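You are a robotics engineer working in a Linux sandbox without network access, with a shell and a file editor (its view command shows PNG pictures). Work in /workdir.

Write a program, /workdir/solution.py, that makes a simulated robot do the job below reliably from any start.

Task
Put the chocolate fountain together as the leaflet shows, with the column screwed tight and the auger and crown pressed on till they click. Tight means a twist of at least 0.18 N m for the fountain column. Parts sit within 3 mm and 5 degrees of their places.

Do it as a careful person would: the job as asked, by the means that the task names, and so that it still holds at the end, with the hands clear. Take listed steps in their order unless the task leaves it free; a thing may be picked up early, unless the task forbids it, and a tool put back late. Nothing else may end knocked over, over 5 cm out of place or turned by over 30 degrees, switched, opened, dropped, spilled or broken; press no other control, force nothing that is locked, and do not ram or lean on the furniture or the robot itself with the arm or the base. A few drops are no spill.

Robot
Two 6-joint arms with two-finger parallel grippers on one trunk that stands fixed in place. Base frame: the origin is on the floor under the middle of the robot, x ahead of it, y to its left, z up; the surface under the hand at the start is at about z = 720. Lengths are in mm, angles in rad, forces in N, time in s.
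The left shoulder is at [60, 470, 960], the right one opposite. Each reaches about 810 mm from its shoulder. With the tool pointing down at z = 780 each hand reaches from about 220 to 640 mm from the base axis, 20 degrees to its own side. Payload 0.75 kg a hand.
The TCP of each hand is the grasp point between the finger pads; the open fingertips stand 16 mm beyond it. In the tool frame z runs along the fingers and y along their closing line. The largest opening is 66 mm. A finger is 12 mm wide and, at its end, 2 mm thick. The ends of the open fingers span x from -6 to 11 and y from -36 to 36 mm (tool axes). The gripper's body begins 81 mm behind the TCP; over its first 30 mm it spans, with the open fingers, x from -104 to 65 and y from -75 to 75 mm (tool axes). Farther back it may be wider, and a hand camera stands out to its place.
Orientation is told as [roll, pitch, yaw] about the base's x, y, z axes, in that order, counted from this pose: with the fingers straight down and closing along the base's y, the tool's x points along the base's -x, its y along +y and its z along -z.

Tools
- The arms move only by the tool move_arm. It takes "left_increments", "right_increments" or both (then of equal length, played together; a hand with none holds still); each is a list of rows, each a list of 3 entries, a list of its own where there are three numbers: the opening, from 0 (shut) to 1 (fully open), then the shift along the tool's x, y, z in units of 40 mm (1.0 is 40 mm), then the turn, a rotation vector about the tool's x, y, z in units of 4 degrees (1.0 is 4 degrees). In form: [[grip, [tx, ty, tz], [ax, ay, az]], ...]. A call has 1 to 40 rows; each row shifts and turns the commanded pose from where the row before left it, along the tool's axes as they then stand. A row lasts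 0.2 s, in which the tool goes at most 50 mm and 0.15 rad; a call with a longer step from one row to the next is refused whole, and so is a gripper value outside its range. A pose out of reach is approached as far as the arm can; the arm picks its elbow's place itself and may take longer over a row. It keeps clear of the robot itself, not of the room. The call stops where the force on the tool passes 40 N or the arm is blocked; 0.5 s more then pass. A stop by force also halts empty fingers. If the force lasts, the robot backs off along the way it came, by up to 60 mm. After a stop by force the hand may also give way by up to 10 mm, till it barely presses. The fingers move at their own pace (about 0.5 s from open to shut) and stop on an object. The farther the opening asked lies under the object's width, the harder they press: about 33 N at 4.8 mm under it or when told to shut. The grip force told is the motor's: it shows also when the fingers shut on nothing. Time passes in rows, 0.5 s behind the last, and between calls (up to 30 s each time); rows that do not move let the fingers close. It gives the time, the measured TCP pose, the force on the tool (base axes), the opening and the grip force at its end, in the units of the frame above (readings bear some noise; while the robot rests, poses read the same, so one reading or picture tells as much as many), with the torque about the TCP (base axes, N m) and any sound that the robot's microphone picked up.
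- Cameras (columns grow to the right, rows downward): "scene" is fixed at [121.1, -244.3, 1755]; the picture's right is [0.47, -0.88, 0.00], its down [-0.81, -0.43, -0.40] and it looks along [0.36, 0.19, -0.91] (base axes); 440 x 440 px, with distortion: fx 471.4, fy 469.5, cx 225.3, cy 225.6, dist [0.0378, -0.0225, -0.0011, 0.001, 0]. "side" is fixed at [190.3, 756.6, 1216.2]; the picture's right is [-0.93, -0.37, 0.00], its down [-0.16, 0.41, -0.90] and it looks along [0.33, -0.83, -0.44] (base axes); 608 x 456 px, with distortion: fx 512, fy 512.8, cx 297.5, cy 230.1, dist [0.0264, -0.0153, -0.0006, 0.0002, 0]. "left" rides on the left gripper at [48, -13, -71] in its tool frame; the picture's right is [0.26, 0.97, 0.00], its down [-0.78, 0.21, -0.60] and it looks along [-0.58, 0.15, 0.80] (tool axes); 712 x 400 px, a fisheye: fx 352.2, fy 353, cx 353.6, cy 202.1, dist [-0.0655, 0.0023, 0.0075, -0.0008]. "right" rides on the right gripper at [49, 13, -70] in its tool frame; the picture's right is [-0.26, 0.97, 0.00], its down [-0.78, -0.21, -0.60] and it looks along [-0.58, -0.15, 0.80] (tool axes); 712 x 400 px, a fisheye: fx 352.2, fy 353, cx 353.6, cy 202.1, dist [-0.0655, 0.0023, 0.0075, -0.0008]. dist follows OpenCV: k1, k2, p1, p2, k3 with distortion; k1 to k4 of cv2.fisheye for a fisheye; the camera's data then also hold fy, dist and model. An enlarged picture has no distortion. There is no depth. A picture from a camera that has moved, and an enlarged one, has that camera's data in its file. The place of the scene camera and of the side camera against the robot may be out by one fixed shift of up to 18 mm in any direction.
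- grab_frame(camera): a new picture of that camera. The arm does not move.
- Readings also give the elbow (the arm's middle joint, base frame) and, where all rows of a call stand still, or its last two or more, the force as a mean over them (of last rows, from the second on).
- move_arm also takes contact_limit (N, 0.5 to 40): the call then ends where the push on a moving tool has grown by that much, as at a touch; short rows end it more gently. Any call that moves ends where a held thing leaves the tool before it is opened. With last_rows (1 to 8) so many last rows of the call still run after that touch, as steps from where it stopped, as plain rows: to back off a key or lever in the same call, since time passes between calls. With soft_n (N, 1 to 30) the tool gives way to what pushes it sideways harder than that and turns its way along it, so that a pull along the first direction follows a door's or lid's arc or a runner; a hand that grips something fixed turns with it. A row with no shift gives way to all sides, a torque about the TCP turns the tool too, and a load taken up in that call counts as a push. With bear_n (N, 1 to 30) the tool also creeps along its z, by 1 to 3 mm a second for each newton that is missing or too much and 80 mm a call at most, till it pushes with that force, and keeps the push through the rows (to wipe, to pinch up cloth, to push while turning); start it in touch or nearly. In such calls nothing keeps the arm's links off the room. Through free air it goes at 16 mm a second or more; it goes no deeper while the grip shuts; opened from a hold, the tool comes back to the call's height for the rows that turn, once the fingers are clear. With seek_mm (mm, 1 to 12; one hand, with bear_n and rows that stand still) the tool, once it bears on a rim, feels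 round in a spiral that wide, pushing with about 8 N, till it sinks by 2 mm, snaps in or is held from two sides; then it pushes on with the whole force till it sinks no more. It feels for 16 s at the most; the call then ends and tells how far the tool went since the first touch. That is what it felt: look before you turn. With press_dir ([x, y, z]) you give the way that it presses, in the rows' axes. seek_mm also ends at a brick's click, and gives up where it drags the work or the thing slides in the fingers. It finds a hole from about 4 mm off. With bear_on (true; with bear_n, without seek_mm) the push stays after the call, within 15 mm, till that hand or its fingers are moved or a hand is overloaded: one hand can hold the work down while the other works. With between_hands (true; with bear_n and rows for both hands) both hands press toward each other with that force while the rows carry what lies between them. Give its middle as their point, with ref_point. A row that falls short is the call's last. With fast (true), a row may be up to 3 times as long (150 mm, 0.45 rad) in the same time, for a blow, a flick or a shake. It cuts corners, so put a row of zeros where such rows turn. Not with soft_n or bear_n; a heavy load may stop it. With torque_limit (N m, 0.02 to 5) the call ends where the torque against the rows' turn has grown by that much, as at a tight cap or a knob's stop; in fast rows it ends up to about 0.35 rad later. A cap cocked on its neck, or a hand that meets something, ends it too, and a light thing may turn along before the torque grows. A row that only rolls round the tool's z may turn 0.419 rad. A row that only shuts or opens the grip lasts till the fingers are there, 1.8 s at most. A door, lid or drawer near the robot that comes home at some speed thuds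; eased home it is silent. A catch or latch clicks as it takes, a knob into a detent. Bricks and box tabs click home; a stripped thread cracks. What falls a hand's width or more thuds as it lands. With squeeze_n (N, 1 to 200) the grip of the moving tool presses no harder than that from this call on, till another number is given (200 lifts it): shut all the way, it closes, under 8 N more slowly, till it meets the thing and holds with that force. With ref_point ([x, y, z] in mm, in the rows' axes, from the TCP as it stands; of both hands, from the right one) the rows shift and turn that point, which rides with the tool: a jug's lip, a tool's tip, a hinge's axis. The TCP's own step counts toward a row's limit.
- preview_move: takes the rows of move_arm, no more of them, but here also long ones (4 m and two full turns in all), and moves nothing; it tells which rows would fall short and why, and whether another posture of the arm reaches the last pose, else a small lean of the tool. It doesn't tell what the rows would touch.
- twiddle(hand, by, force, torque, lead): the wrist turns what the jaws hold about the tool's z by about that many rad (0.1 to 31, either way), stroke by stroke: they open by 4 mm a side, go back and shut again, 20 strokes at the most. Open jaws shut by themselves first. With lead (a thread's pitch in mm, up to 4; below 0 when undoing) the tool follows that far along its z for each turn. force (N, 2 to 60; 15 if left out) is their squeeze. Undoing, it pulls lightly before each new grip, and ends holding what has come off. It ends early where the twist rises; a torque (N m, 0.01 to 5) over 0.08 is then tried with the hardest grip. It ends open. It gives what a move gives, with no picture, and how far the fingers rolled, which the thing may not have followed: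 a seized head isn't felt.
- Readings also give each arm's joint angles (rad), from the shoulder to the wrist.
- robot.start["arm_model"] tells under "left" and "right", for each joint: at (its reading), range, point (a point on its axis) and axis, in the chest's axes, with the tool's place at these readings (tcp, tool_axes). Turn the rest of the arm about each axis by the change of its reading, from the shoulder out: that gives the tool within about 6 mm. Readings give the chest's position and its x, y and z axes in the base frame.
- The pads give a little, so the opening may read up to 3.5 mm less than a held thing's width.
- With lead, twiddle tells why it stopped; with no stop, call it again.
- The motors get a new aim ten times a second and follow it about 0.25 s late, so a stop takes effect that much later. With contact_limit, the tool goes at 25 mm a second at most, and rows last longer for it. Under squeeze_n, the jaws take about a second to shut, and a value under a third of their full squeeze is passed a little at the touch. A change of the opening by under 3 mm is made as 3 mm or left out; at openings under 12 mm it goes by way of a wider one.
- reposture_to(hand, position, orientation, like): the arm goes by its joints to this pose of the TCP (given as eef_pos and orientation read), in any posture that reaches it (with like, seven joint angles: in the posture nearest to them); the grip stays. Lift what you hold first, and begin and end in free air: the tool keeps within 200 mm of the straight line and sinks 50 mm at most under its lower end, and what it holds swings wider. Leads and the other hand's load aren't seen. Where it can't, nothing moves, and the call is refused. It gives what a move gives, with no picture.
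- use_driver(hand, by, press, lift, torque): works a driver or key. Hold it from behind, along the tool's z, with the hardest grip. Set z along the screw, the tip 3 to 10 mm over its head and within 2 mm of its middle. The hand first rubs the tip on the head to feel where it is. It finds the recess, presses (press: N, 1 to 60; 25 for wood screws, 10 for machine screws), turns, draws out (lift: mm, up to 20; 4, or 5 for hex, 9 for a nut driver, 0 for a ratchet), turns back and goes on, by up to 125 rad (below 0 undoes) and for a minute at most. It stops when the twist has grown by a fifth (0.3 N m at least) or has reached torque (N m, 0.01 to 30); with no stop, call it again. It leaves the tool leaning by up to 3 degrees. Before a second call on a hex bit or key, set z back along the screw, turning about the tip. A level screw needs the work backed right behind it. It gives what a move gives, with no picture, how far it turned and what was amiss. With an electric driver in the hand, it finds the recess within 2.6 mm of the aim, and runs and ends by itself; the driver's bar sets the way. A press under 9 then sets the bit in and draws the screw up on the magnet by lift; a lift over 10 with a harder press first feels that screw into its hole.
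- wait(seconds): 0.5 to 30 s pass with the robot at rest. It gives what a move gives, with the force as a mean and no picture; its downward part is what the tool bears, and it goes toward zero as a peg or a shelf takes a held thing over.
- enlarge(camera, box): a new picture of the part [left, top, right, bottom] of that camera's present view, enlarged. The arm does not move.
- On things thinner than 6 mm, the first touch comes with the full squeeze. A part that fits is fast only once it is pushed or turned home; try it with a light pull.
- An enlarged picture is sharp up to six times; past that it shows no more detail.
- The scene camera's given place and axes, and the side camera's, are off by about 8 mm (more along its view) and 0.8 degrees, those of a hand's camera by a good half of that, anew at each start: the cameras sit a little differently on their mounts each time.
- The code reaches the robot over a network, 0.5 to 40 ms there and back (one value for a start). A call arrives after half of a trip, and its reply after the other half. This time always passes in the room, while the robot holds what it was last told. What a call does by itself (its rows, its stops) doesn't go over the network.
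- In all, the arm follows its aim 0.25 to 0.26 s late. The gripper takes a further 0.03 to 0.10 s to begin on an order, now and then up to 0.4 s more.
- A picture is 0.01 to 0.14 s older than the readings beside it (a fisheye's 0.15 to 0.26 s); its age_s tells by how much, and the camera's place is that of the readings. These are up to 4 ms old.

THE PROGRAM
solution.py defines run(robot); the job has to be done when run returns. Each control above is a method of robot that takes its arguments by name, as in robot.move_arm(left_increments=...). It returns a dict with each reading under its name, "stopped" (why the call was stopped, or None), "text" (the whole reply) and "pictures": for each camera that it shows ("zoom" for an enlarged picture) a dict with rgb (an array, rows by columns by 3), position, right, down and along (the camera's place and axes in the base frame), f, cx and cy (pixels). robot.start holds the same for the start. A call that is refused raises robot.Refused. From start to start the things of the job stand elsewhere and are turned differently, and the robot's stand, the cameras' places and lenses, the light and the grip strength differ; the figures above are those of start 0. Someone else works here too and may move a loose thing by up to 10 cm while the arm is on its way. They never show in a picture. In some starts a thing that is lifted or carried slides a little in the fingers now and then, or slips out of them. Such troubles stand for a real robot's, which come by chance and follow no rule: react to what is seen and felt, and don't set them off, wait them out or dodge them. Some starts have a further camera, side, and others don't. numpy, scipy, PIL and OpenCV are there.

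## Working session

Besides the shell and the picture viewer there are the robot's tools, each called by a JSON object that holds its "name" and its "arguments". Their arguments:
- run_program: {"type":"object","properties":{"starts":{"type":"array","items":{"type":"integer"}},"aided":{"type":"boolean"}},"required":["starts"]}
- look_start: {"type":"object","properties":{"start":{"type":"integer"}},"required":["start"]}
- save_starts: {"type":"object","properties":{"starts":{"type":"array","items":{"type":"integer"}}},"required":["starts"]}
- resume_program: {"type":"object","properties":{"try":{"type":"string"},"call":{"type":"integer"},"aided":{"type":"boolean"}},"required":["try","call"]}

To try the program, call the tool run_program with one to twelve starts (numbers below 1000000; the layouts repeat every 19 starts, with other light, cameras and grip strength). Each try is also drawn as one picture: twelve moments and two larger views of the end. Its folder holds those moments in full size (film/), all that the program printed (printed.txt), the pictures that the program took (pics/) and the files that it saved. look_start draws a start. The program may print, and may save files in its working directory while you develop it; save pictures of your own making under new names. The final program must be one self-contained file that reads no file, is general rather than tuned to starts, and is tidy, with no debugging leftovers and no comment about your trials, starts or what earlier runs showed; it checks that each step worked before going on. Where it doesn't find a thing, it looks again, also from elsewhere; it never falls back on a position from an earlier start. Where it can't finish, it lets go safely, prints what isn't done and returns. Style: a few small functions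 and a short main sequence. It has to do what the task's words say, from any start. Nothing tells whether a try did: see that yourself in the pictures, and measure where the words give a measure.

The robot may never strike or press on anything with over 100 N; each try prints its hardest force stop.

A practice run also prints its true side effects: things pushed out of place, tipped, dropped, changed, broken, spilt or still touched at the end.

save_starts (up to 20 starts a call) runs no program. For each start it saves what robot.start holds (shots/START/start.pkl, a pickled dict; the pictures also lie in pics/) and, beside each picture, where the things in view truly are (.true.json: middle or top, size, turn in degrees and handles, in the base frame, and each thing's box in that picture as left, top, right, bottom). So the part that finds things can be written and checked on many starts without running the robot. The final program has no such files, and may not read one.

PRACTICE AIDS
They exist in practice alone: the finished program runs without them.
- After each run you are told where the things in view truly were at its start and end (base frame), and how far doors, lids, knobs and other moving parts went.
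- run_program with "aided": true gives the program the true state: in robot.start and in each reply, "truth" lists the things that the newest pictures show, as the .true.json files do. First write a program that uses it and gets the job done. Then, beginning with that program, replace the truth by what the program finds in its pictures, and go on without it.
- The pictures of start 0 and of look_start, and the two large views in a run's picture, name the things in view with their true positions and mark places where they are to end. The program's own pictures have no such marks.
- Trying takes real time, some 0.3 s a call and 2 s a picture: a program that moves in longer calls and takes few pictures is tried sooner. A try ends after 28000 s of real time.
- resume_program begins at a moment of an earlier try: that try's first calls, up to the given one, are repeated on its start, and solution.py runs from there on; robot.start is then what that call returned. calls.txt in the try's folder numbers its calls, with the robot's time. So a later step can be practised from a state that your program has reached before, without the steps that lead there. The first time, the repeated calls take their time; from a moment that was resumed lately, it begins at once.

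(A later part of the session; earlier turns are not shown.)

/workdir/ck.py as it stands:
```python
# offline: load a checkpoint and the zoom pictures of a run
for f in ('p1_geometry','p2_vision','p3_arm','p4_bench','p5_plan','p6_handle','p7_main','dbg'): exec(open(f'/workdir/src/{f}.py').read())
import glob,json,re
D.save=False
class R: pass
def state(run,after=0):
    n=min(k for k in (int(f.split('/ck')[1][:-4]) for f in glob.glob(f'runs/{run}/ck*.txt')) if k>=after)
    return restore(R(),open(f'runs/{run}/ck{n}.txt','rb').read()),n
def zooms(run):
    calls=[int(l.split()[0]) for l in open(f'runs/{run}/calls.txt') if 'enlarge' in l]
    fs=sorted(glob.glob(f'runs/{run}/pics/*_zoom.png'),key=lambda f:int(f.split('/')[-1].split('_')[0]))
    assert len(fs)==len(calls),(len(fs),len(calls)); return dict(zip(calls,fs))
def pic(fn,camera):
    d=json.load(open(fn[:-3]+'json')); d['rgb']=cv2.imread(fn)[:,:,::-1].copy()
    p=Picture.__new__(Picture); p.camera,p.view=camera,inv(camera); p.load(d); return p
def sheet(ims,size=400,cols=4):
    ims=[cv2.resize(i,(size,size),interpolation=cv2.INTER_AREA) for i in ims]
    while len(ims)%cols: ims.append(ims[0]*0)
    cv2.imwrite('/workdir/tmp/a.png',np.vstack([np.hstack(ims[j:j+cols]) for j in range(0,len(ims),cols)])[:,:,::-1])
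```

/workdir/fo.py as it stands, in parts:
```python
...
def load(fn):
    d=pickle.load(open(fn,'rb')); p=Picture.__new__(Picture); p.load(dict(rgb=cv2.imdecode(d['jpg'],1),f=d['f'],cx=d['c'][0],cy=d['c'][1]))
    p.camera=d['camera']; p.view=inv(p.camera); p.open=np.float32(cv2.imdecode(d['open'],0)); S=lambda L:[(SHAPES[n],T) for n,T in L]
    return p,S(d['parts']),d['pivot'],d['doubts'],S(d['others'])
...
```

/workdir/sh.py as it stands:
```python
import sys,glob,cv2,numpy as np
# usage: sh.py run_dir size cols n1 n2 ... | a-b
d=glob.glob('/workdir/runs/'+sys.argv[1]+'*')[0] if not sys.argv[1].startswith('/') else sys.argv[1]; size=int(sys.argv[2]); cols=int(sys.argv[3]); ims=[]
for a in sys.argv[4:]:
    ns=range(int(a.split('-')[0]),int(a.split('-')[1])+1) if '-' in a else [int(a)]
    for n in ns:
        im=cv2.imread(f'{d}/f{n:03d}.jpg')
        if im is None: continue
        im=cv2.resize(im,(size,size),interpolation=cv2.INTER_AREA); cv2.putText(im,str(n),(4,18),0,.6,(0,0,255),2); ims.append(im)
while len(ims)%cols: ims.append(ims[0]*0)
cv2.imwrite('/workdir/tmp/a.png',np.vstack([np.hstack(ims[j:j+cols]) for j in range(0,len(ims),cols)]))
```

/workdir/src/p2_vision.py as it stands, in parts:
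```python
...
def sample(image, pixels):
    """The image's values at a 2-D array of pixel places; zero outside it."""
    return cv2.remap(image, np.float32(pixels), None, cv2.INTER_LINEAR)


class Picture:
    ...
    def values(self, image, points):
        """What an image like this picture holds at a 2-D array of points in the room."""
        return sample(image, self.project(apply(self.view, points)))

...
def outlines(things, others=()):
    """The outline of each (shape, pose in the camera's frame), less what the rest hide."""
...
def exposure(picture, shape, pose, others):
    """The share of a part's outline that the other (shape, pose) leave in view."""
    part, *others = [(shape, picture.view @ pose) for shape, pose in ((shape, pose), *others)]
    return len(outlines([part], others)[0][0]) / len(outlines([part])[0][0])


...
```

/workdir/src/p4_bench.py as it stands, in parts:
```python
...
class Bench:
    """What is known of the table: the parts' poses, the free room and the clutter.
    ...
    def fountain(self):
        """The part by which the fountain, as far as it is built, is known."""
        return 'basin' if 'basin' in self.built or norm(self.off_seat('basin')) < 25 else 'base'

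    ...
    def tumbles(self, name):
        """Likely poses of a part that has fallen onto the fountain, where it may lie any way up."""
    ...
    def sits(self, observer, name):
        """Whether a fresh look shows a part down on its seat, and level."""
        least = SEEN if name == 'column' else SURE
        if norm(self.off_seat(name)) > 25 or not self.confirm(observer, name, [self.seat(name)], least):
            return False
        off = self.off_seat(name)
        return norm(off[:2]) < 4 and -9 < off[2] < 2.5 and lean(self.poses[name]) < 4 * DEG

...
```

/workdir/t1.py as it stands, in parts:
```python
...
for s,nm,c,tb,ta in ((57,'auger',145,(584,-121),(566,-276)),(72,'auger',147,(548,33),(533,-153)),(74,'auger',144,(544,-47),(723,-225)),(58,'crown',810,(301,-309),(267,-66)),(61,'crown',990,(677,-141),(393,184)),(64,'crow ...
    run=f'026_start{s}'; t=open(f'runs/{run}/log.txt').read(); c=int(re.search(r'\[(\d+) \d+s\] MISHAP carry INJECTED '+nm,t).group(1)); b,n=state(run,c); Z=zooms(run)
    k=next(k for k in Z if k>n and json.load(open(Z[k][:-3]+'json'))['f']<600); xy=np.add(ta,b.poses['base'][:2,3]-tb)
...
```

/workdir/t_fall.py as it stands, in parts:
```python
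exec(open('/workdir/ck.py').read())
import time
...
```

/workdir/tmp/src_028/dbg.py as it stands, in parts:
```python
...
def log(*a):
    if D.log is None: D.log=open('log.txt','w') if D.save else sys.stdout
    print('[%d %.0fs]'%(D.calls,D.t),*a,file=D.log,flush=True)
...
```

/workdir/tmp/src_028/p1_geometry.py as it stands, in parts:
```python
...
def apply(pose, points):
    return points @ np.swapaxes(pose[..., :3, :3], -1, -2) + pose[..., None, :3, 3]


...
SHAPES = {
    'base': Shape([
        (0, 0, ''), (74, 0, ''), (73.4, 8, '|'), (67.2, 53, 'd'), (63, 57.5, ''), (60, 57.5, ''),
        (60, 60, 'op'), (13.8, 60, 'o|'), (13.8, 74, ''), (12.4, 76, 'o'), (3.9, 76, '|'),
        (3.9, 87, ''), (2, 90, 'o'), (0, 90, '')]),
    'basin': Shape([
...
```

{"name": "run_program", "arguments": {"starts": [85,86,87,88,89,90,91,92,93,94], "aided": true}}

```text
start 85: the program ran to its end; ended at 551 s after 431 calls; force stops 0; side effects: none; picture: runs/029_start85/film.png
truly, at the start (base frame, mm): fountain base middle [611.0, 51.0, 765.0], turned 76.0 degrees; fountain basin middle [378.0, -180.0, 738.0], turned 165.0 degrees; large fountain tier middle [413.0, 159.0, 735.0], turned -171.0 degrees; middle fountain tier middle [627.0, 226.0, 735.0], turned 84.0 degrees; small fountain tier middle [581.0, 353.0, 735.0], turned -35.0 degrees; fountain auger middle [644.0, -169.0, 790.0], turned 131.0 degrees; fountain column middle [546.0, -191.0, 742.0], turned 45.0 degrees; fountain crown middle [403.0, 395.0, 732.0], turned 80.0 degrees
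truly, at the end (base frame, mm): fountain base middle [611.0, 51.0, 765.0], turned 76.0 degrees; fountain basin middle [612.0, 51.0, 798.0], turned 164.0 degrees; large fountain tier middle [413.0, 159.0, 735.0], turned -171.0 degrees; middle fountain tier middle [627.0, 226.0, 735.0], turned 84.0 degrees; small fountain tier middle [581.0, 353.0, 735.0], turned -35.0 degrees; fountain auger middle [626.0, 33.0, 794.0], turned 136.0 degrees; fountain column middle [547.0, -193.0, 742.0], turned -2.0 degrees; fountain crown middle [403.0, 395.0, 732.0], turned 80.0 degrees; tub lid middle [373.0, 899.0, 774.0], turned 129.0 degrees
put_on: INJECTED auger [-11. -61.  60.]
put_on: the auger is not where it was
put_on: the auger is not where it was
put_on: the auger is not where it was
put_on: the auger is not where it was
put_on: the auger is not where it was
put_on: the auger is not where it was
Not done: auger, column, screwing the column tight, large tier, middle tier, small tier, crown

start 86: the program ran to its end; ended at 1420 s after 1077 calls; force stops 0; side effects: none; picture: runs/029_start86/film.png
truly, at the start (base frame, mm): fountain base middle [480.0, -189.0, 765.0], turned -67.0 degrees; fountain basin middle [509.0, -433.0, 738.0], turned 80.0 degrees; large fountain tier middle [386.0, 25.0, 735.0], turned 73.0 degrees; middle fountain tier middle [596.0, 51.0, 735.0], turned 167.0 degrees; small fountain tier middle [608.0, 236.0, 735.0], turned -140.0 degrees; fountain auger middle [685.0, -384.0, 790.0], turned 106.0 degrees; fountain column middle [738.0, -242.0, 742.0], turned 49.0 degrees; fountain crown middle [470.0, 183.0, 732.0], turned -134.0 degrees
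truly, at the end (base frame, mm): fountain base middle [480.0, -188.0, 765.0], turned -67.0 degrees; fountain basin middle [479.0, -188.0, 798.0], turned 82.0 degrees; large fountain tier middle [480.0, -188.0, 833.0], turned 66.0 degrees; middle fountain tier middle [479.0, -189.0, 861.0], turned 125.0 degrees; small fountain tier middle [480.0, -189.0, 887.0], turned 152.0 degrees; fountain auger middle [480.0, -188.0, 852.0], turned 155.0 degrees; fountain column middle [480.0, -188.0, 850.0], turned -20.0 degrees; fountain crown middle [480.0, -188.0, 919.0], turned -77.0 degrees; tub lid middle [290.0, 650.0, 774.0], turned 138.0 degrees; food tub middle [290.0, 650.0, 746.0], turned 138.0 degrees; green tea sachet middle [341.0, 572.0, 723.0], turned 122.0 degrees
put_on: stopped in row 4 (right hand): the held thing left the tool; the commanded pose is now the measured one
The column is tight, at 0.37 N m.
put_on: stopped in row 6 (right hand): the held thing left the tool; the commanded pose is now the measured one
put_on: stopped in row 7 (right hand): the held thing left the tool; the commanded pose is now the measured one
put_on: INJECTED small tier [-9. 62. 68.]
put_on: INJECTED crown [-1. 25. 33.]
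The fountain is assembled.

start 87: the program ran to its end; ended at 1320 s after 1064 calls; force stops 0; side effects: none; picture: runs/029_start87/film.png
truly, at the start (base frame, mm): fountain base middle [444.0, -68.0, 765.0], turned -166.0 degrees; fountain basin middle [393.0, -330.0, 738.0], turned 83.0 degrees; large fountain tier middle [334.0, 130.0, 735.0], turned 122.0 degrees; middle fountain tier middle [634.0, -54.0, 735.0], turned 79.0 degrees; small fountain tier middle [586.0, 111.0, 735.0], turned 168.0 degrees; fountain auger middle [543.0, -243.0, 790.0], turned 112.0 degrees; fountain column middle [664.0, -287.0, 742.0], turned 93.0 degrees; fountain crown middle [526.0, 251.0, 732.0], turned 140.0 degrees
truly, at the end (base frame, mm): fountain base middle [444.0, -68.0, 765.0], turned -167.0 degrees; fountain basin middle [443.0, -68.0, 798.0], turned -130.0 degrees; large fountain tier middle [443.0, -69.0, 833.0], turned 105.0 degrees; middle fountain tier middle [444.0, -69.0, 861.0], turned 69.0 degrees; small fountain tier middle [444.0, -69.0, 887.0], turned -45.0 degrees; fountain auger middle [444.0, -68.0, 852.0], turned 137.0 degrees; fountain column middle [444.0, -68.0, 850.0], turned -32.0 degrees; fountain crown middle [444.0, -68.0, 919.0], turned 156.0 degrees; tub lid middle [352.0, 779.0, 774.0], turned 128.0 degrees; food tub middle [352.0, 779.0, 746.0], turned 128.0 degrees
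put_on: the basin is not seen in the hand
put_on: the basin is not seen in the hand
put_on: the basin is not seen in the hand
The column is tight, at 0.41 N m.
put_on: INJECTED small tier [29. 26. 90.]
put_on: INJECTED crown [34. 71. 27.]
The fountain is assembled.

start 88: the program ran to its end; ended at 1152 s after 980 calls; force stops 0; side effects: fountain large was dropped, not set down; fountain column was dropped, not set down; picture: runs/029_start88/film.png
truly, at the start (base frame, mm): fountain base middle [530.0, -178.0, 765.0], turned -101.0 degrees; fountain basin middle [354.0, -396.0, 738.0], turned 144.0 degrees; large fountain tier middle [337.0, -30.0, 735.0], turned -105.0 degrees; middle fountain tier middle [608.0, -3.0, 735.0], turned 71.0 degrees; small fountain tier middle [521.0, 227.0, 735.0], turned 81.0 degrees; fountain auger middle [560.0, -340.0, 790.0], turned 69.0 degrees; fountain column middle [673.0, -230.0, 742.0], turned 57.0 degrees; fountain crown middle [478.0, -13.0, 732.0], turned 98.0 degrees; drying peg middle [560.0, -340.0, 733.0], turned 69.0 degrees
truly, at the end (base frame, mm): fountain base middle [528.0, -175.0, 765.0], turned -105.0 degrees; fountain basin middle [528.0, -175.0, 798.0], turned 142.0 degrees; large fountain tier middle [481.0, -128.0, 830.0], turned -139.0 degrees; middle fountain tier middle [608.0, -3.0, 735.0], turned 71.0 degrees; small fountain tier middle [521.0, 227.0, 735.0], turned 81.0 degrees; fountain auger middle [528.0, -175.0, 852.0], turned 120.0 degrees; fountain column middle [528.0, -175.0, 850.0], turned 106.0 degrees; fountain crown middle [478.0, -13.0, 732.0], turned 98.0 degrees
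put_on: INJECTED auger [ 12. -19.  70.]
put_on: INJECTED column [-28. -55. 144.]
The column is tight, at 0.36 N m.
put_on: INJECTED large tier [-28.  31. 126.]
put_on: not found: large tier
put_on: late
put_on: late
put_on: late
put_on: late
put_on: late
look_for: late
look_for: late
look_for: late
look_for: late
look_for: late
look_for: late
look_for: late
Not done: large tier, middle tier, small tier, crown, the last look at the fountain

start 89: the program ran to its end; ended at 1117 s after 935 calls; force stops 0; side effects: none; picture: runs/029_start89/film.png
truly, at the start (base frame, mm): fountain base middle [490.0, -107.0, 765.0], turned 174.0 degrees; fountain basin middle [398.0, -366.0, 738.0], turned 43.0 degrees; large fountain tier middle [406.0, 89.0, 735.0], turned 146.0 degrees; middle fountain tier middle [578.0, 135.0, 735.0], turned 104.0 degrees; small fountain tier middle [648.0, 274.0, 735.0], turned 174.0 degrees; fountain auger middle [571.0, -399.0, 790.0], turned 61.0 degrees; fountain column middle [648.0, -236.0, 742.0], turned 117.0 degrees; fountain crown middle [468.0, 328.0, 732.0], turned -159.0 degrees
truly, at the end (base frame, mm): fountain base middle [490.0, -107.0, 765.0], turned 174.0 degrees; fountain basin middle [491.0, -106.0, 798.0], turned 19.0 degrees; large fountain tier middle [490.0, -108.0, 833.0], turned 67.0 degrees; middle fountain tier middle [490.0, -108.0, 861.0], turned -125.0 degrees; small fountain tier middle [519.0, -50.0, 830.0], turned 93.0 degrees; fountain auger middle [490.0, -107.0, 852.0], turned 93.0 degrees; fountain column middle [490.0, -107.0, 850.0], turned 145.0 degrees; fountain crown middle [468.0, 328.0, 732.0], turned -159.0 degrees; tub lid middle [405.0, 763.0, 774.0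], turned 125.0 degrees; food tub middle [405.0, 763.0, 746.0], turned 125.0 degrees
put_on: the basin is not where it was
The column is tight, at 0.43 N m.
put_on: INJECTED large tier [ -1.  22. 125.]
put_on: INJECTED middle tier [  9.  21. 137.]
put_on: INJECTED small tier [29. 43. 84.]
put_on: no grasp suits the small tier
put_on: no grasp suits the small tier
put_on: no grasp suits the small tier
put_on: no grasp suits the small tier
put_on: no grasp suits the small tier
put_on: no grasp suits the small tier
Not done: small tier, crown

start 90: the program ran to its end; ended at 1087 s after 922 calls; force stops 0; side effects: fountain column was dropped, not set down; fountain large was dropped, not set down; picture: runs/029_start90/film.png
truly, at the start (base frame, mm): fountain base middle [476.0, 88.0, 765.0], turned -105.0 degrees; fountain basin middle [407.0, -153.0, 738.0], turned 63.0 degrees; large fountain tier middle [405.0, 356.0, 735.0], turned 87.0 degrees; middle fountain tier middle [600.0, 503.0, 735.0], turned 1.0 degrees; small fountain tier middle [651.0, 168.0, 735.0], turned 155.0 degrees; fountain auger middle [566.0, -76.0, 790.0], turned 98.0 degrees; fountain column middle [649.0, -103.0, 742.0], turned 88.0 degrees; fountain crown middle [539.0, 285.0, 732.0], turned 35.0 degrees; drying peg middle [566.0, -76.0, 733.0], turned 98.0 degrees
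truly, at the end (base frame, mm): fountain base middle [474.0, 87.0, 765.0], turned -107.0 degrees; fountain basin middle [475.0, 86.0, 798.0], turned 7.0 degrees; large fountain tier middle [484.0, 387.0, 735.0], turned -33.0 degrees; middle fountain tier middle [600.0, 503.0, 735.0], turned 1.0 degrees; small fountain tier middle [651.0, 168.0, 735.0], turned 155.0 degrees; fountain auger middle [474.0, 87.0, 852.0], turned 148.0 degrees; fountain column middle [474.0, 87.0, 850.0], turned 179.0 degrees; fountain crown middle [538.0, 286.0, 732.0], turned 35.0 degrees; wide stock bag middle [384.0, 740.0, 760.0], turned 88.0 degrees
put_on: INJECTED column [-34. -47. 149.]
The column is tight, at 0.35 N m.
put_on: INJECTED large tier [ -2.  70. 126.]
put_on: not found: large tier
put_on: late
put_on: late
put_on: late
put_on: late
put_on: late
look_for: late
look_for: late
look_for: late
look_for: late
look_for: late
look_for: late
look_for: late
Not done: large tier, middle tier, small tier, crown, the last look at the fountain

start 91: the program ran to its end; ended at 418 s after 365 calls; force stops 0; side effects: none; picture: runs/029_start91/film.png
truly, at the start (base frame, mm): fountain base middle [548.0, 33.0, 765.0], turned 128.0 degrees; fountain basin middle [353.0, -174.0, 738.0], turned 77.0 degrees; large fountain tier middle [308.0, 52.0, 735.0], turned -19.0 degrees; middle fountain tier middle [374.0, 216.0, 735.0], turned 34.0 degrees; small fountain tier middle [604.0, 198.0, 735.0], turned -26.0 degrees; fountain auger middle [471.0, -274.0, 790.0], turned 88.0 degrees; fountain column middle [586.0, -241.0, 742.0], turned -104.0 degrees; fountain crown middle [513.0, 453.0, 732.0], turned -75.0 degrees; drying peg middle [471.0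, -274.0, 733.0], turned 88.0 degrees
truly, at the end (base frame, mm): fountain base middle [548.0, 33.0, 765.0], turned 128.0 degrees; fountain basin middle [548.0, 32.0, 798.0], turned -25.0 degrees; large fountain tier middle [308.0, 52.0, 735.0], turned -19.0 degrees; middle fountain tier middle [374.0, 216.0, 735.0], turned 34.0 degrees; small fountain tier middle [604.0, 198.0, 735.0], turned -26.0 degrees; fountain auger middle [548.0, 33.0, 852.0], turned 10.0 degrees; fountain column middle [512.0, -39.0, 839.0], turned 55.0 degrees; fountain crown middle [513.0, 453.0, 732.0], turned -75.0 degrees
put_on: INJECTED column [  2. -30. 146.]
put_on: no grasp suits the column
put_on: no grasp suits the column
put_on: no grasp suits the column
put_on: no grasp suits the column
put_on: no grasp suits the column
put_on: no grasp suits the column
Not done: column, screwing the column tight, large tier, middle tier, small tier, crown

start 92: the program ran to its end; ended at 1161 s after 997 calls; force stops 0; side effects: fountain small on the floor; picture: runs/029_start92/film.png
truly, at the start (base frame, mm): fountain base middle [526.0, -154.0, 765.0], turned 161.0 degrees; fountain basin middle [334.0, -364.0, 738.0], turned 87.0 degrees; large fountain tier middle [430.0, 36.0, 735.0], turned 178.0 degrees; middle fountain tier middle [354.0, -145.0, 735.0], turned -52.0 degrees; small fountain tier middle [600.0, 133.0, 735.0], turned -105.0 degrees; fountain auger middle [563.0, -459.0, 790.0], turned 80.0 degrees; fountain column middle [651.0, -256.0, 742.0], turned -95.0 degrees; fountain crown middle [504.0, 155.0, 732.0], turned 64.0 degrees; wide stock bag middle [505.0, 430.0, 760.0], turned 75.0 degrees; drying peg middle [563.0, -459.0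, 733.0], turned 80.0 degrees
truly, at the end (base frame, mm): fountain base middle [526.0, -154.0, 765.0], turned 161.0 degrees; fountain basin middle [526.0, -154.0, 798.0], turned 66.0 degrees; large fountain tier middle [526.0, -155.0, 833.0], turned 172.0 degrees; middle fountain tier middle [526.0, -154.0, 861.0], turned -6.0 degrees; small fountain tier middle [452.0, 421.0, 25.0], turned 75.0 degrees; fountain auger middle [526.0, -154.0, 852.0], turned 110.0 degrees; fountain column middle [526.0, -154.0, 850.0], turned -85.0 degrees; fountain crown middle [504.0, 155.0, 732.0], turned 64.0 degrees
The column is tight, at 0.44 N m.
put_on: INJECTED small tier [-27.  37.  71.]
put_on: not found: small tier
put_on: late
put_on: late
put_on: late
put_on: late
put_on: late
look_for: late
look_for: late
look_for: late
look_for: late
look_for: late
look_for: late
look_for: late
Not done: small tier, crown, the last look at the fountain

start 93: the program ran to its end; ended at 884 s after 711 calls; force stops 0; side effects: none; picture: runs/029_start93/film.png
truly, at the start (base frame, mm): fountain base middle [544.0, -47.0, 765.0], turned 175.0 degrees; fountain basin middle [369.0, -359.0, 738.0], turned 15.0 degrees; large fountain tier middle [363.0, 41.0, 735.0], turned 103.0 degrees; middle fountain tier middle [619.0, 116.0, 735.0], turned -13.0 degrees; small fountain tier middle [463.0, 237.0, 735.0], turned -157.0 degrees; fountain auger middle [690.0, -316.0, 790.0], turned 95.0 degrees; fountain column middle [587.0, -208.0, 742.0], turned -24.0 degrees; fountain crown middle [364.0, 237.0, 732.0], turned 179.0 degrees
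truly, at the end (base frame, mm): fountain base middle [551.0, -61.0, 765.0], turned 160.0 degrees; fountain basin middle [552.0, -61.0, 798.0], turned -19.0 degrees; large fountain tier middle [505.0, -14.0, 830.0], turned 26.0 degrees; middle fountain tier middle [619.0, 116.0, 735.0], turned -13.0 degrees; small fountain tier middle [463.0, 237.0, 735.0], turned -157.0 degrees; fountain auger middle [551.0, -61.0, 852.0], turned 106.0 degrees; fountain column middle [551.0, -61.0, 850.0], turned -118.0 degrees; fountain crown middle [364.0, 237.0, 732.0], turned 179.0 degrees; tub lid middle [326.0, 743.0, 774.0], turned 130.0 degrees; food tub middle [326.0, 743.0, 746.0], turned 130.0 degrees; green tea sachet middle [365.0, 659.0, 723.0], turned 113.0 degrees
The column is tight, at 0.42 N m.
put_on: INJECTED large tier [-37.  30. 126.]
put_on: no grasp suits the large tier
put_on: no grasp suits the large tier
put_on: no grasp suits the large tier
put_on: no grasp suits the large tier
put_on: no grasp suits the large tier
put_on: no grasp suits the large tier
Not done: large tier, middle tier, small tier, crown

start 94: the program ran to its end; ended at 762 s after 655 calls; force stops 0; side effects: none; picture: runs/029_start94/film.png
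truly, at the start (base frame, mm): fountain base middle [533.0, -233.0, 765.0], turned -87.0 degrees; fountain basin middle [456.0, -508.0, 738.0], turned 31.0 degrees; large fountain tier middle [380.0, -53.0, 735.0], turned -29.0 degrees; middle fountain tier middle [567.0, -25.0, 735.0], turned 28.0 degrees; small fountain tier middle [512.0, 128.0, 735.0], turned 144.0 degrees; fountain auger middle [661.0, -496.0, 790.0], turned 102.0 degrees; fountain column middle [661.0, -263.0, 742.0], turned -103.0 degrees; fountain crown middle [347.0, 126.0, 732.0], turned 46.0 degrees; wide stock bag middle [404.0, 340.0, 760.0], turned 89.0 degrees; drying peg middle [661.0, -496.0, 733.0], turned 102.0 degrees
truly, at the end (base frame, mm): fountain base middle [531.0, -234.0, 765.0], turned -92.0 degrees; fountain basin middle [531.0, -234.0, 798.0], turned 3.0 degrees; large fountain tier middle [502.0, -174.0, 830.0], turned 130.0 degrees; middle fountain tier middle [567.0, -25.0, 735.0], turned 28.0 degrees; small fountain tier middle [512.0, 128.0, 735.0], turned 144.0 degrees; fountain auger middle [531.0, -234.0, 852.0], turned 126.0 degrees; fountain column middle [531.0, -234.0, 850.0], turned -99.0 degrees; fountain crown middle [347.0, 126.0, 732.0], turned 46.0 degrees; tub lid middle [340.0, 582.0, 774.0], turned 131.0 degrees; food tub middle [340.0, 582.0, 746.0], turned 131.0 degrees
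The column is tight, at 0.60 N m.
put_on: INJECTED large tier [-15.  37. 119.]
put_on: no grasp suits the large tier
put_on: no grasp suits the large tier
put_on: no grasp suits the large tier
put_on: no grasp suits the large tier
put_on: no grasp suits the large tier
put_on: no grasp suits the large tier
Not done: large tier, middle tier, small tier, crown
```

```bash
cd /workdir
for s in 85 86 87 88 89 90 91 92 93 94; do echo == $s; ./lg 029_start$s . 9000 | grep -E "INJECTED|TUMBLES|TRUE|FROM|left the tool.*now t" | grep -v '>>' | grep -A3 -E "MISHAP" | cut -c1-120 | awk '!/^--/' | head -12; done
```

```text
== 85
[143 236s] MISHAP carry INJECTED auger [-11. -61. 60.]
[271 316s] TUMBLES auger
[282 316s] FROM auger [583. -0. 803.] 166 ([626,33,794],90,136)
[307 352s] FROM auger [584. -1. 804.] 166 ([626,33,794],90,136)
== 86
[228 350s] MISHAP carry stopped in row 4 (right hand): the held thing left the tool; the commanded pose is now the measu
[244 362s] FROM column [537. -401. 742.] 97 ([544,-403,742],96,7)
[596 764s] FROM large tier [380. 27. 734.] 0 ([386,25,735],0,73)
[677 852s] FROM middle tier [590. 53. 736.] 0 ([596,51,735],0,167)
[731 935s] MISHAP carry stopped in row 6 (right hand): the held thing left the tool; the commanded pose is now the measu
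[741 950s] FROM middle tier [424. 17. 735.] 0 ([430,14,735],0,130)
[750 972s] MISHAP take stopped in row 7 (right hand): the held thing left the tool; the commanded pose is now the measur
[760 986s] FROM middle tier [424. 10. 735.] 0 ([430,8,735],0,129)
[836 1071s] FROM small tier [603. 239. 735.] 0 ([608,236,735],0,-140)
[873 1124s] FROM small tier [412. -1. 736.] 0 ([418,-3,735],0,-167)
[887 1154s] MISHAP carry INJECTED small tier [-9. 62. 68.]
[899 1167s] FROM small tier [374. 128. 736.] 0 ([379,126,735],0,-159)
== 87
[854 1069s] MISHAP carry INJECTED small tier [29. 26. 90.]
[918 1106s] TUMBLES small tier
[922 1106s] FROM small tier [471. -10. 831.] 70 ([472,-11,831],70,90)
[981 1189s] FROM crown [522. 251. 735.] 0 ([526,251,732],0,140)
[995 1218s] MISHAP carry INJECTED crown [34. 71. 27.]
[1012 1233s] FROM crown [487. 78. 743.] 67 ([489,78,742],67,-29)
== 88
[147 242s] MISHAP carry INJECTED auger [12. -19. 70.]
[170 254s] FROM auger [623. -393. 729.] 92 ([616,-392,731],90,165)
[209 325s] FROM auger [460. -462. 730.] 90 ([453,-461,731],90,44)
[267 395s] FROM column [683. -232. 734.] 95 ([675,-231,742],96,11)
[315 483s] MISHAP carry INJECTED column [-28. -55. 144.]
[408 535s] TUMBLES column
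[419 535s] FROM column [524. -216. 831.] 1 ([514,-214,850],0,142)
[721 894s] FROM large tier [341. -32. 736.] 0 ([337,-30,735],0,-105)
[735 924s] MISHAP carry INJECTED large tier [-28. 31. 126.]
[792 954s] TUMBLES large tier
[803 954s] TRUE large tier ([481,-128,830],119,-139) [528,-175,765]
== 89
[529 706s] MISHAP carry INJECTED large tier [-1. 22. 125.]
[543 719s] FROM large tier [484. 117. 736.] 0 ([470,113,735],0,154)
[620 809s] FROM middle tier [592. 138. 734.] 0 ([578,135,735],0,104)
[634 842s] MISHAP carry INJECTED middle tier [9. 21. 137.]
[701 876s] TUMBLES middle tier
[704 876s] FROM middle tier [509. -50. 831.] 62 ([495,-53,833],62,2)
[744 942s] FROM middle tier [404. 57. 736.] 0 ([391,53,735],0,-123)
[837 1059s] MISHAP carry INJECTED small tier [29. 43. 84.]
[903 1097s] TUMBLES small tier
[906 1097s] FROM small tier [531. -47. 831.] 69 ([519,-50,830],69,93)
[911 1103s] FROM small tier [531. -46. 831.] 69 ([519,-50,830],69,93)
== 90
[244 384s] MISHAP carry INJECTED column [-34. -47. 149.]
[339 446s] TUMBLES column
[350 446s] FROM column [437. 65. 831.] 0 ([448,61,850],0,-147)
[649 818s] FROM large tier [387. 360. 738.] 0 ([405,356,735],0,87)
[663 847s] MISHAP carry INJECTED large tier [-2. 70. 126.]
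[727 880s] TUMBLES large tier
[738 880s] TRUE large tier ([484,387,735],180,-33) [474,87,765]
== 91
[205 312s] MISHAP carry INJECTED column [2. -30. 146.]
[270 325s] FROM column [939. 233. 741.] 88 ([512,-39,839],64,55)
[286 357s] FROM column [938. 233. 743.] 88 ([512,-39,839],64,55)
[302 368s] FROM column [937. 233. 744.] 88 ([512,-39,839],64,55)
== 92
[733 920s] MISHAP carry INJECTED small tier [-27. 37. 71.]
[796 954s] TUMBLES small tier
[807 954s] TRUE small tier ([452,421,25],123,75) [526,-154,765]
== 93
[606 826s] MISHAP carry INJECTED large tier [-37. 30. 126.]
[668 859s] TUMBLES large tier
[670 859s] FROM large tier [489. -12. 828.] 119 ([505,-14,830],119,26)
[677 867s] FROM large tier [489. -12. 827.] 119 ([505,-14,830],119,26)
== 94
[555 708s] MISHAP carry INJECTED large tier [-15. 37. 119.]
[612 739s] TUMBLES large tier
[614 739s] FROM large tier [503. -168. 828.] 119 ([502,-174,830],119,130)
[621 746s] FROM large tier [503. -168. 828.] 119 ([502,-174,830],119,130)
```

```bash
cd /workdir && cat > tmp/x.py <<'E'
exec(open('/workdir/ck.py').read())
ims=[]
for s in (85,88,89,90,91,93,94):
    run=f'029_start{s}'; Z=zooms(run); c=[int(l.split()[0][1:]) for l in open(f'runs/{run}/log.txt') if 'TUMBLES' in l][0]
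    k=min(j for j in Z if j>c); im=cv2.imread(Z[k]); cv2.putText(im,f'{s} {k}',(4,18),0,.6,(0,0,255),2); ims.append(im[:,:,::-1])
ims.append(cv2.imread(sorted(glob.glob('runs/029_start90/film/*'))[-1])[:,:,::-1])
sheet(ims,400,4)
E
python3 tmp/x.py
```

```text
Traceback (most recent call last):
  File "/workdir/tmp/x.py", line 4, in <module>
    run=f'029_start{s}'; Z=zooms(run); c=[int(l.split()[0][1:]) for l in open(f'runs/{run}/log.txt') if 'TUMBLES' in l][0]
                                         ~~~~~~~~~~~~~~~~~~~~~~~~~~~~~~~~~~~~~~~~~~~~~~~~~~~~~~~~~~~~~~~~~~~~~~~~~~~~~~^^^
IndexError: list index out of range
```

View /workdir/tmp/a.png

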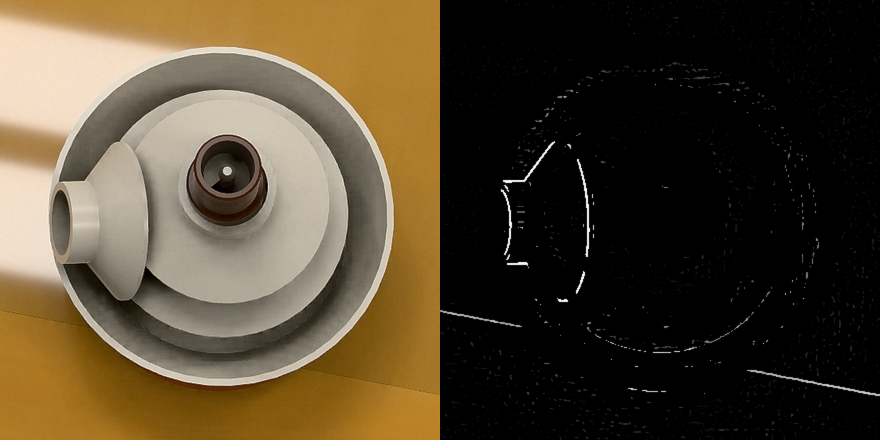

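```bash
cd /workdir && cat > tmp/x.py <<'E'
exec(open('/workdir/ck.py').read())
ims=[]
for s,c in ((85,271),(88,408),(88,792),(89,701),(89,903),(90,339),(91,205),(93,668)):
    run=f'029_start{s}'; Z=zooms(run)
    k=min(j for j in Z if j>c); im=cv2.imread(Z[k]); cv2.putText(im,f'{s} {k}',(4,18),0,.6,(0,0,255),2); ims.append(im[:,:,::-1])
sheet(ims,380,4)
E
python3 tmp/x.py; ./lg 029_start87 "PLAN basin" 44 | grep -v sink | cut -c1-110
```

```text
[58 116s] PLAN basin right 0.77 True tilt 26 w 3
[58 116s] FROM auger [544. -242. 790.] 0 ([543,-243,790],0,112)
[58 116s] PLAN auger right 0.06 True tilt 15 w 21
[58 116s] FROM column [665. -285. 743.] 98 ([664,-287,742],96,93)
[58 116s] PLAN column right 0.78 True tilt 60 w 42
[58 116s] FROM large tier [332. 129. 735.] 0 ([334,130,735],0,122)
[58 116s] PLAN large tier right 0.97 True tilt 25 w 51
[58 116s] FROM middle tier [634. -52. 736.] 0 ([634,-54,735],0,79)
[58 116s] PLAN middle tier right inf True tilt 52 w 45
[61 136s] fit 31 middle m=0.96 z=0.1 [-0.1 -0.2 -0.1 0. 0. 0.]
[69 148s] fit 32 middle m=0.98 z=1.4 [1.7 -1.3 0.3 -0.2 0.1 -0.5]
[69 148s] fit 33 middle m=0.98 z=1.4 [1.7 -1.3 0.3 -0.2 0.1 -0.4]
[69 148s] fit 34 middle m=0.98 z=1.4 [1.7 -1.3 0.3 -0.2 0.1 -0.4]
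[69 148s] held middle tier [-0.9 0. -0.3 -0.2 -0. 0.2] 42.6 31.8
[69 148s] DROPS ['small tier','crown']
[72 157s] fit 35 middle m=0.98 z=0.1 [-0. 0. -0.1 0. -0. -0.]
[72 157s] fit 36 middle m=0.98 z=0.0 [-0. -0. -0.1 0. -0. -0.]
[72 157s] fit 37 middle m=0.98 z=0.0 [-0. -0. -0.1 0. -0. -0.]
[87 170s] sunk middle tier [-0.8 4.1 0.8]
[92 181s] fit 38 base m=0.95 z=0.1 [0. 0. -0.1 0.1 -0. 0.]
[93 181s] fit 39 basin m=0.09 z=0.5 [-0.6 -0.1 -0.3 0.6 0.4 -0.]
[94 181s] fit 40 large m=0.99 z=0.0 [0. 0. -0. -0. 0. 0.]
[95 181s] fit 41 middle m=0.99 z=0.8 [-1.6 -1.5 0.4 -0.6 0.7 0.]
[96 181s] fit 42 small m=0.99 z=0.1 [-0.1 -0. 0.2 -0. 0. -0.]
[97 181s] fit 43 crown m=0.96 z=0.4 [-0.3 -0.2 0.8 -0.1 0.1 -0.]
[98 181s] fit 44 column m=0.85 z=0.1 [-0.1 0.1 0.3 0. -0. 0.]
[99 181s] fit 45 auger m=0.87 z=0.3 [0.1 -0.1 -0.1 0. 0. -0.]
[101 181s] fit 46 basin m=0.10 z=0.3 [-0.9 0.4 -0.3 0.3 0.1 -0.]
[102 181s] fit 47 basin m=0.12 z=0.4 [-0.2 0.1 -0.2 -0.5 0.3 -0.]
```

View /workdir/tmp/a.png

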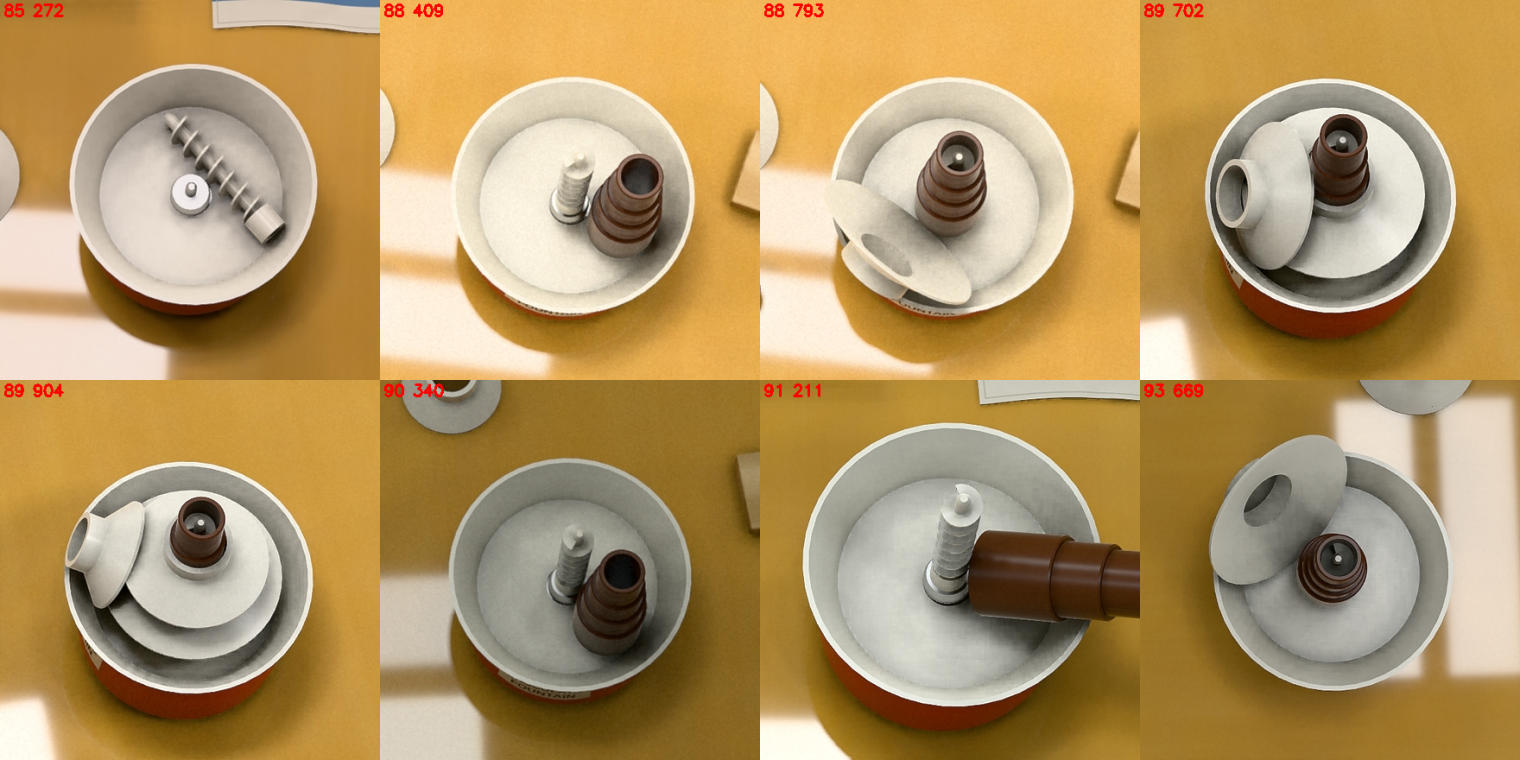

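```bash
cd /workdir && ./lg 029_start87 "fit 47 " 400 | grep -E "basin|MISHAP" | cut -c1-110 | head -42; ./lg 029_start93 "SCREW" 400 | grep -E "SCREW|left|stroke" | cut -c1-150 | head -24
```

```text
[102 181s] fit 47 basin m=0.12 z=0.4 [-0.2 0.1 -0.2 -0.5 0.3 -0.]
[103 181s] fit 48 basin m=0.97 z=0.5 [-0.6 -1.7 0.2 -0. -0. -0.]
[106 186s] fit 50 basin m=0.97 z=0.0 [0. -0. -0. 0. -0. -0.]
[113 186s] FROM basin [472. -357. 738.] 0 ([470,-357,738],0,83)
[113 186s] PLAN basin right 0.77 True tilt 26 w 3
[116 196s] fit 57 basin m=0.98 z=0.1 [-0.1 -0. -0.2 0.1 0. 0.]
[124 207s] fit 58 basin m=0.49 z=1.4 [0.7 1.1 0.1 -1. -0.4 -3.5]
[124 207s] fit 59 basin m=0.50 z=0.9 [2.9 3.1 -0.2 -0.9 -0.2 -1.3]
[124 207s] fit 60 basin m=0.46 z=0.5 [4.1 4.4 -0.9 -0.8 0.1 -0.1]
[124 207s] MISHAP see_load the basin is not seen in the hand
[137 218s] fit 68 basin m=0.47 z=1.4 [0.3 1.3 0.1 -0.8 -0.8 -3.6]
[137 218s] fit 69 basin m=0.50 z=0.9 [1.6 3.9 -0.4 -0.8 -0.6 -1.4]
[137 218s] fit 70 basin m=0.48 z=0.5 [2.4 5.7 -1.2 -0.9 -0.2 -0.1]
[137 218s] MISHAP see_load the basin is not seen in the hand
[152 231s] sunk basin [1.7 3.9 0.4]
[159 242s] fit 72 basin m=0.95 z=1.6 [2.6 4.9 0.5 -1. 1. -0.]
[166 242s] FROM basin [394. -331. 738.] 0 ([392,-331,738],0,97)
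[166 242s] PLAN basin right 0.83 True tilt 26 w 3
[169 252s] fit 79 basin m=0.97 z=0.1 [-0.1 -0.2 0.3 -0.1 0.2 -0.]
[177 263s] fit 80 basin m=0.55 z=1.2 [0.4 1.1 0.2 -0.5 -0.3 -3.1]
[177 263s] fit 81 basin m=0.54 z=0.8 [2. 3.1 0.2 -0.7 -0.1 -1.2]
[177 263s] fit 82 basin m=0.56 z=0.5 [3.4 4.2 0.9 -1.2 -0. 0.1]
[177 263s] SLID basin [5.1 0.3 -0.4 -0.4 0.2 -0.]
[177 263s] held basin [4.1 -1.4 0.8 -0.6 0.5 -0.1] 3.2 31.8
[181 270s] fit 83 basin m=0.54 z=0.1 [0. -0. 0.1 -0.4 0.2 -0.]
[181 270s] fit 84 basin m=0.54 z=0.2 [0.3 -0.2 0.5 -0.5 0.3 0.1]
[181 270s] fit 85 basin m=0.54 z=0.2 [0.5 -0.4 0.8 -0.7 0.4 0.2]
[181 270s] hover basin 34 [2. 2. 36.] 0
[197 282s] sunk basin [-0.1 0.9 -0.5]
[199 283s] fit 88 basin m=0.46 z=0.1 [0. -0. -0.1 -0. 0.3 -0.1]
[199 283s] fit 89 basin m=0.46 z=0.1 [0.1 0.1 -0.4 0.1 0.3 0.]
[199 283s] fit 90 basin m=0.46 z=0.1 [0.1 0.3 -0.7 0.2 0.2 0.]
[199 283s] MISHAP see_load the basin is not seen in the hand
[212 299s] fit 98 basin m=0.50 z=0.1 [0. 0.1 0.1 -0.1 -0.2 -0.1]
[212 299s] fit 99 basin m=0.54 z=0.2 [0.1 0.4 0.6 0. -0.4 0.1]
[212 299s] fit 100 basin m=0.54 z=0.2 [0.2 0.8 1.4 0.1 -0.7 0.2]
[212 299s] MISHAP see_load the basin is not seen in the hand
[223 309s] sunk basin [0.5 2.8 -0.3]
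[230 322s] fit 102 basin m=0.95 z=0.9 [0.4 0.3 0.9 -1. 0.8 -0.]
[237 322s] FROM basin [391. -327. 738.] 0 ([389,-327,738],0,-177)
[237 322s] PLAN basin right 0.87 True tilt 26 w 3
[240 332s] fit 109 basin m=0.97 z=0.2 [-0.1 0.3 0.6 0.1 0.2 -0.]
[364 492s] SCREW right 1.38 tilt 40 108
[373 511s] left 5.7 (856,89,([544,-47,765],0,175))
[384 528s] stroke False -1 3 1 7 10 n 5 sd0.04 o 34.7
[393 542s] left 4.7 (855,342,([545,-48,765],0,174))
[404 558s] stroke False 12 0 6 9 8 n 5 sd0.04 o 34.7
[413 572s] left 3.8 (854,231,([545,-48,765],0,173))
[424 589s] stroke False 10 6 5 13 9 n 5 sd0.03 o 35.0
[433 603s] left 3.1 (853,122,([545,-49,765],0,173))
[444 619s] stroke False 7 3 0 10 11 n 5 sd0.05 o 35.3
[453 633s] left 2.0 (852,12,([545,-48,765],0,173))
[464 649s] stroke False 10 9 -2 12 14 n 5 sd0.06 o 35.3
[473 663s] left 1.2 (851,264,([545,-49,765],0,173))
[516 707s] stroke False 8 3 6 10 5 5 8 16 16 11 13 10 16 13 n 37 sd0.07 o 35.3
[525 721s] left 0.4 (851,159,([546,-51,765],0,171))
[565 762s] stroke True 1 6 -9 3 -1 8 4 1 2 3 5 23 36 43 n 34 sd0.10 o 35.0
[574 776s] left 0 (850,82,([548,-56,765],0,166))
[584 788s] stroke True 31 31 40 50 n 4 sd0.08 o 35.3
```

```bash
cd /workdir && python3 sh.py 029_start87 500 3 59 82 89; grep -h "left [0-9]" runs/029_start{86,87,88,89,90,92,94}/log.txt | awk '{print $3,$4,$7,$8,$11}' | grep -E "left (5|6|0)" | tr '\n' ' '
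```

```text
left 0.2 ([480.0, -188.0, -67.0)) left 0 ([480.0, -188.0, -67.0)) left 5.8 ([444.0, -68.0, -166.0)) left 0 ([444.0, -68.0, -166.0)) left 0 ([444.0, -68.0, -167.0)) left 5.3 ([530.0, -178.0, -101.0)) left 0 ([530.0, -178.0, -101.0)) left 0 ([529.0, -176.0, -104.0)) left 5.9 ([490.0, -107.0, 174.0)) left 5.2 ([490.0, -107.0, 174.0)) left 0.5 ([490.0, -107.0, 174.0)) left 0.1 ([490.0, -107.0, 174.0)) left 6.4 ([476.0, 87.0, -105.0)) left 0.3 ([475.0, 87.0, -106.0)) left 0 ([475.0, 87.0, -106.0)) left 5.3 ([526.0, -154.0, 161.0)) left 0.3 ([526.0, -154.0, 161.0)) left 0 ([526.0, -154.0, 161.0)) left 0 ([526.0, -154.0, 161.0)) left 5.3 ([533.0, -233.0, -87.0)) left 0.7 ([533.0, -233.0, -87.0)) left 0 ([533.0, -233.0, -87.0)) left 0 ([531.0, -234.0, -92.0)) 
```

View /workdir/tmp/a.png

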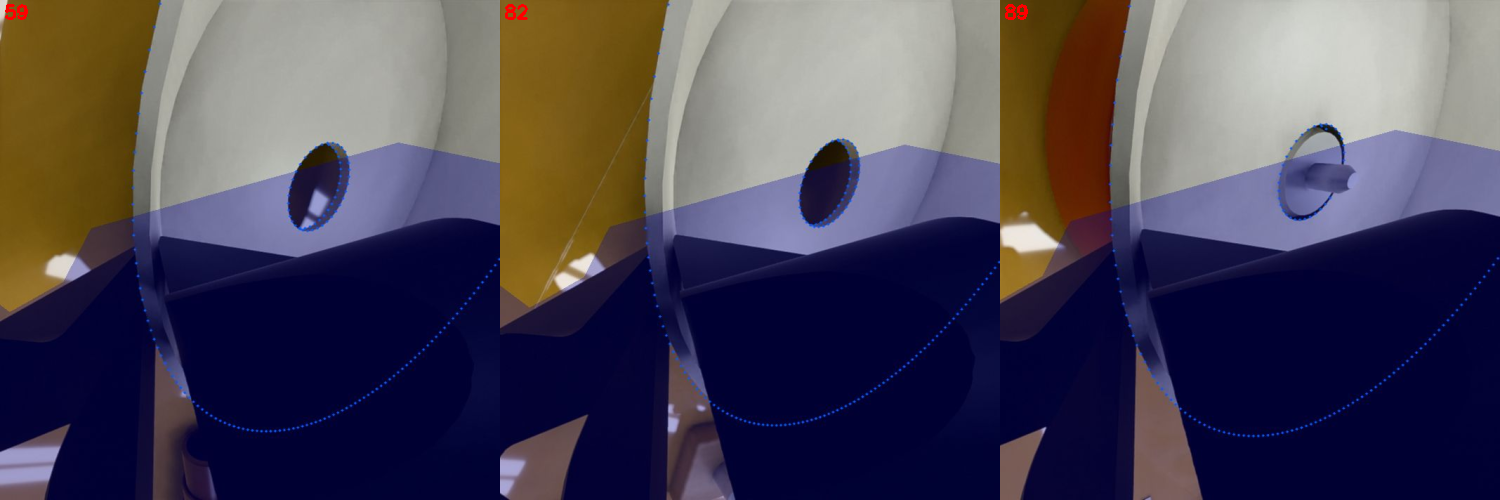

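```bash
cd /workdir && cat fo.py | head -20; cat > tmp/x.py <<'E'
exec(open('/workdir/ck.py').read())
import collections
S=collections.defaultdict(dict)
for fn in sorted(glob.glob('runs/02[45679]_start*/f*.pkl')):
    d=pickle.load(open(fn,'rb'))
    if len(d['parts'])>1 or len(d['doubts'])==7 or d['parts'][0][0]=='base' or np.linalg.norm(d['doubts'][0])>3: continue
    n,T=d['parts'][0]; V=inv(d['camera']); T=V@d['r'][0]@T
    pts=outlines([(SHAPES[n],T)],[(SHAPES[k],V@P) for k,P in d['others']])[0][0]; P=apply(T,pts); u=P[:,:2]/np.maximum(P[:,2:],1)*d['f']+d['c']
    c=int((sample(np.float32(cv2.imdecode(d['open'],0)),u[None])[0]>.99).sum()); k=fn.split('/')[1]
    S[n][k]=min(S[n].get(k,999),c)
for n,v in S.items(): print(n,sorted(v.values()))
E
python3 tmp/x.py
```

```text
# offline refit of saved fits
for f in ('p1_geometry','p2_vision','dbg'): exec(open(f'/workdir/src/{f}.py').read())
import glob
D.save=False
def load(fn):
    d=pickle.load(open(fn,'rb')); p=Picture.__new__(Picture); p.load(dict(rgb=cv2.imdecode(d['jpg'],1),f=d['f'],cx=d['c'][0],cy=d['c'][1]))
    p.camera=d['camera']; p.view=inv(p.camera); p.open=np.float32(cv2.imdecode(d['open'],0)); S=lambda L:[(SHAPES[n],T) for n,T in L]
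    return p,S(d['parts']),d['pivot'],d['doubts'],S(d['others'])
def sheet(ims,size=400,cols=4):
    ims=[cv2.resize(i,(size,size),interpolation=cv2.INTER_AREA) for i in ims]
    while len(ims)%cols: ims.append(ims[0]*0)
    cv2.imwrite('/workdir/tmp/a.png',np.vstack([np.hstack(ims[j:j+cols]) for j in range(0,len(ims),cols)])[:,:,::-1])Traceback (most recent call last):
  File "/workdir/tmp/x.py", line 9, in <module>
    c=int((sample(np.float32(cv2.imdecode(d['open'],0)),u[None])[0]>.99).sum()); k=fn.split('/')[1]
           ~~~~~~^^^^^^^^^^^^^^^^^^^^^^^^^^^^^^^^^^^^^^^^^^^^^^^
  File "<string>", line 15, in sample
cv2.error: OpenCV(4.12.0) /io/opencv/modules/imgproc/src/imgwarp.cpp:1703: error: (-215:Assertion failed) !_map1.empty() in function 'remap'
```

```bash
cd /workdir && sed -i 's/c=int((sample/c=len(u) and int((sample/' tmp/x.py && python3 tmp/x.py
```

```text
basin [24, 33, 34, 37, 38, 40, 42, 44, 44, 45, 47, 49, 52, 57, 61, 61, 63, 66, 66, 66, 67, 68, 69, 69, 69, 70, 70, 72, 74, 78, 78, 84, 86, 100, 103, 105, 121, 122, 129]
auger [97, 111, 134, 137, 138, 138, 139, 144, 146, 146, 147, 148, 151, 151, 159, 170, 170, 184, 194, 202, 207, 209, 210, 214, 214, 218, 220, 221, 223, 223, 225, 226, 227, 228, 228, 228, 228, 230, 230]
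column [0, 0, 0, 2, 13, 16, 22, 26, 119, 140, 152, 152, 160, 170, 171, 180, 181, 192, 192, 192, 193, 197, 199, 204, 210, 211, 242, 246, 250]
large tier [160, 162, 163, 172, 176, 176, 177, 178, 179, 179, 180, 181, 182, 183, 183, 183, 184, 186, 186, 187, 187, 188, 190, 190, 240, 251, 257, 276]
middle tier [147, 148, 148, 149, 150, 152, 154, 155, 155, 155, 156, 157, 157, 158, 158, 158, 159, 161, 161, 161, 161, 163, 165, 166]
small tier [149, 150, 151, 151, 152, 153, 153, 154, 155, 156, 157, 158, 159, 160, 160, 160, 161, 161, 161, 163, 164, 164, 165, 167]
crown [100, 122, 124, 128, 141, 141, 145, 148, 149, 149, 150, 150, 150, 151, 151, 151, 151, 152, 152, 152, 152, 154, 155, 157, 157, 159, 159, 160, 163, 164]
```

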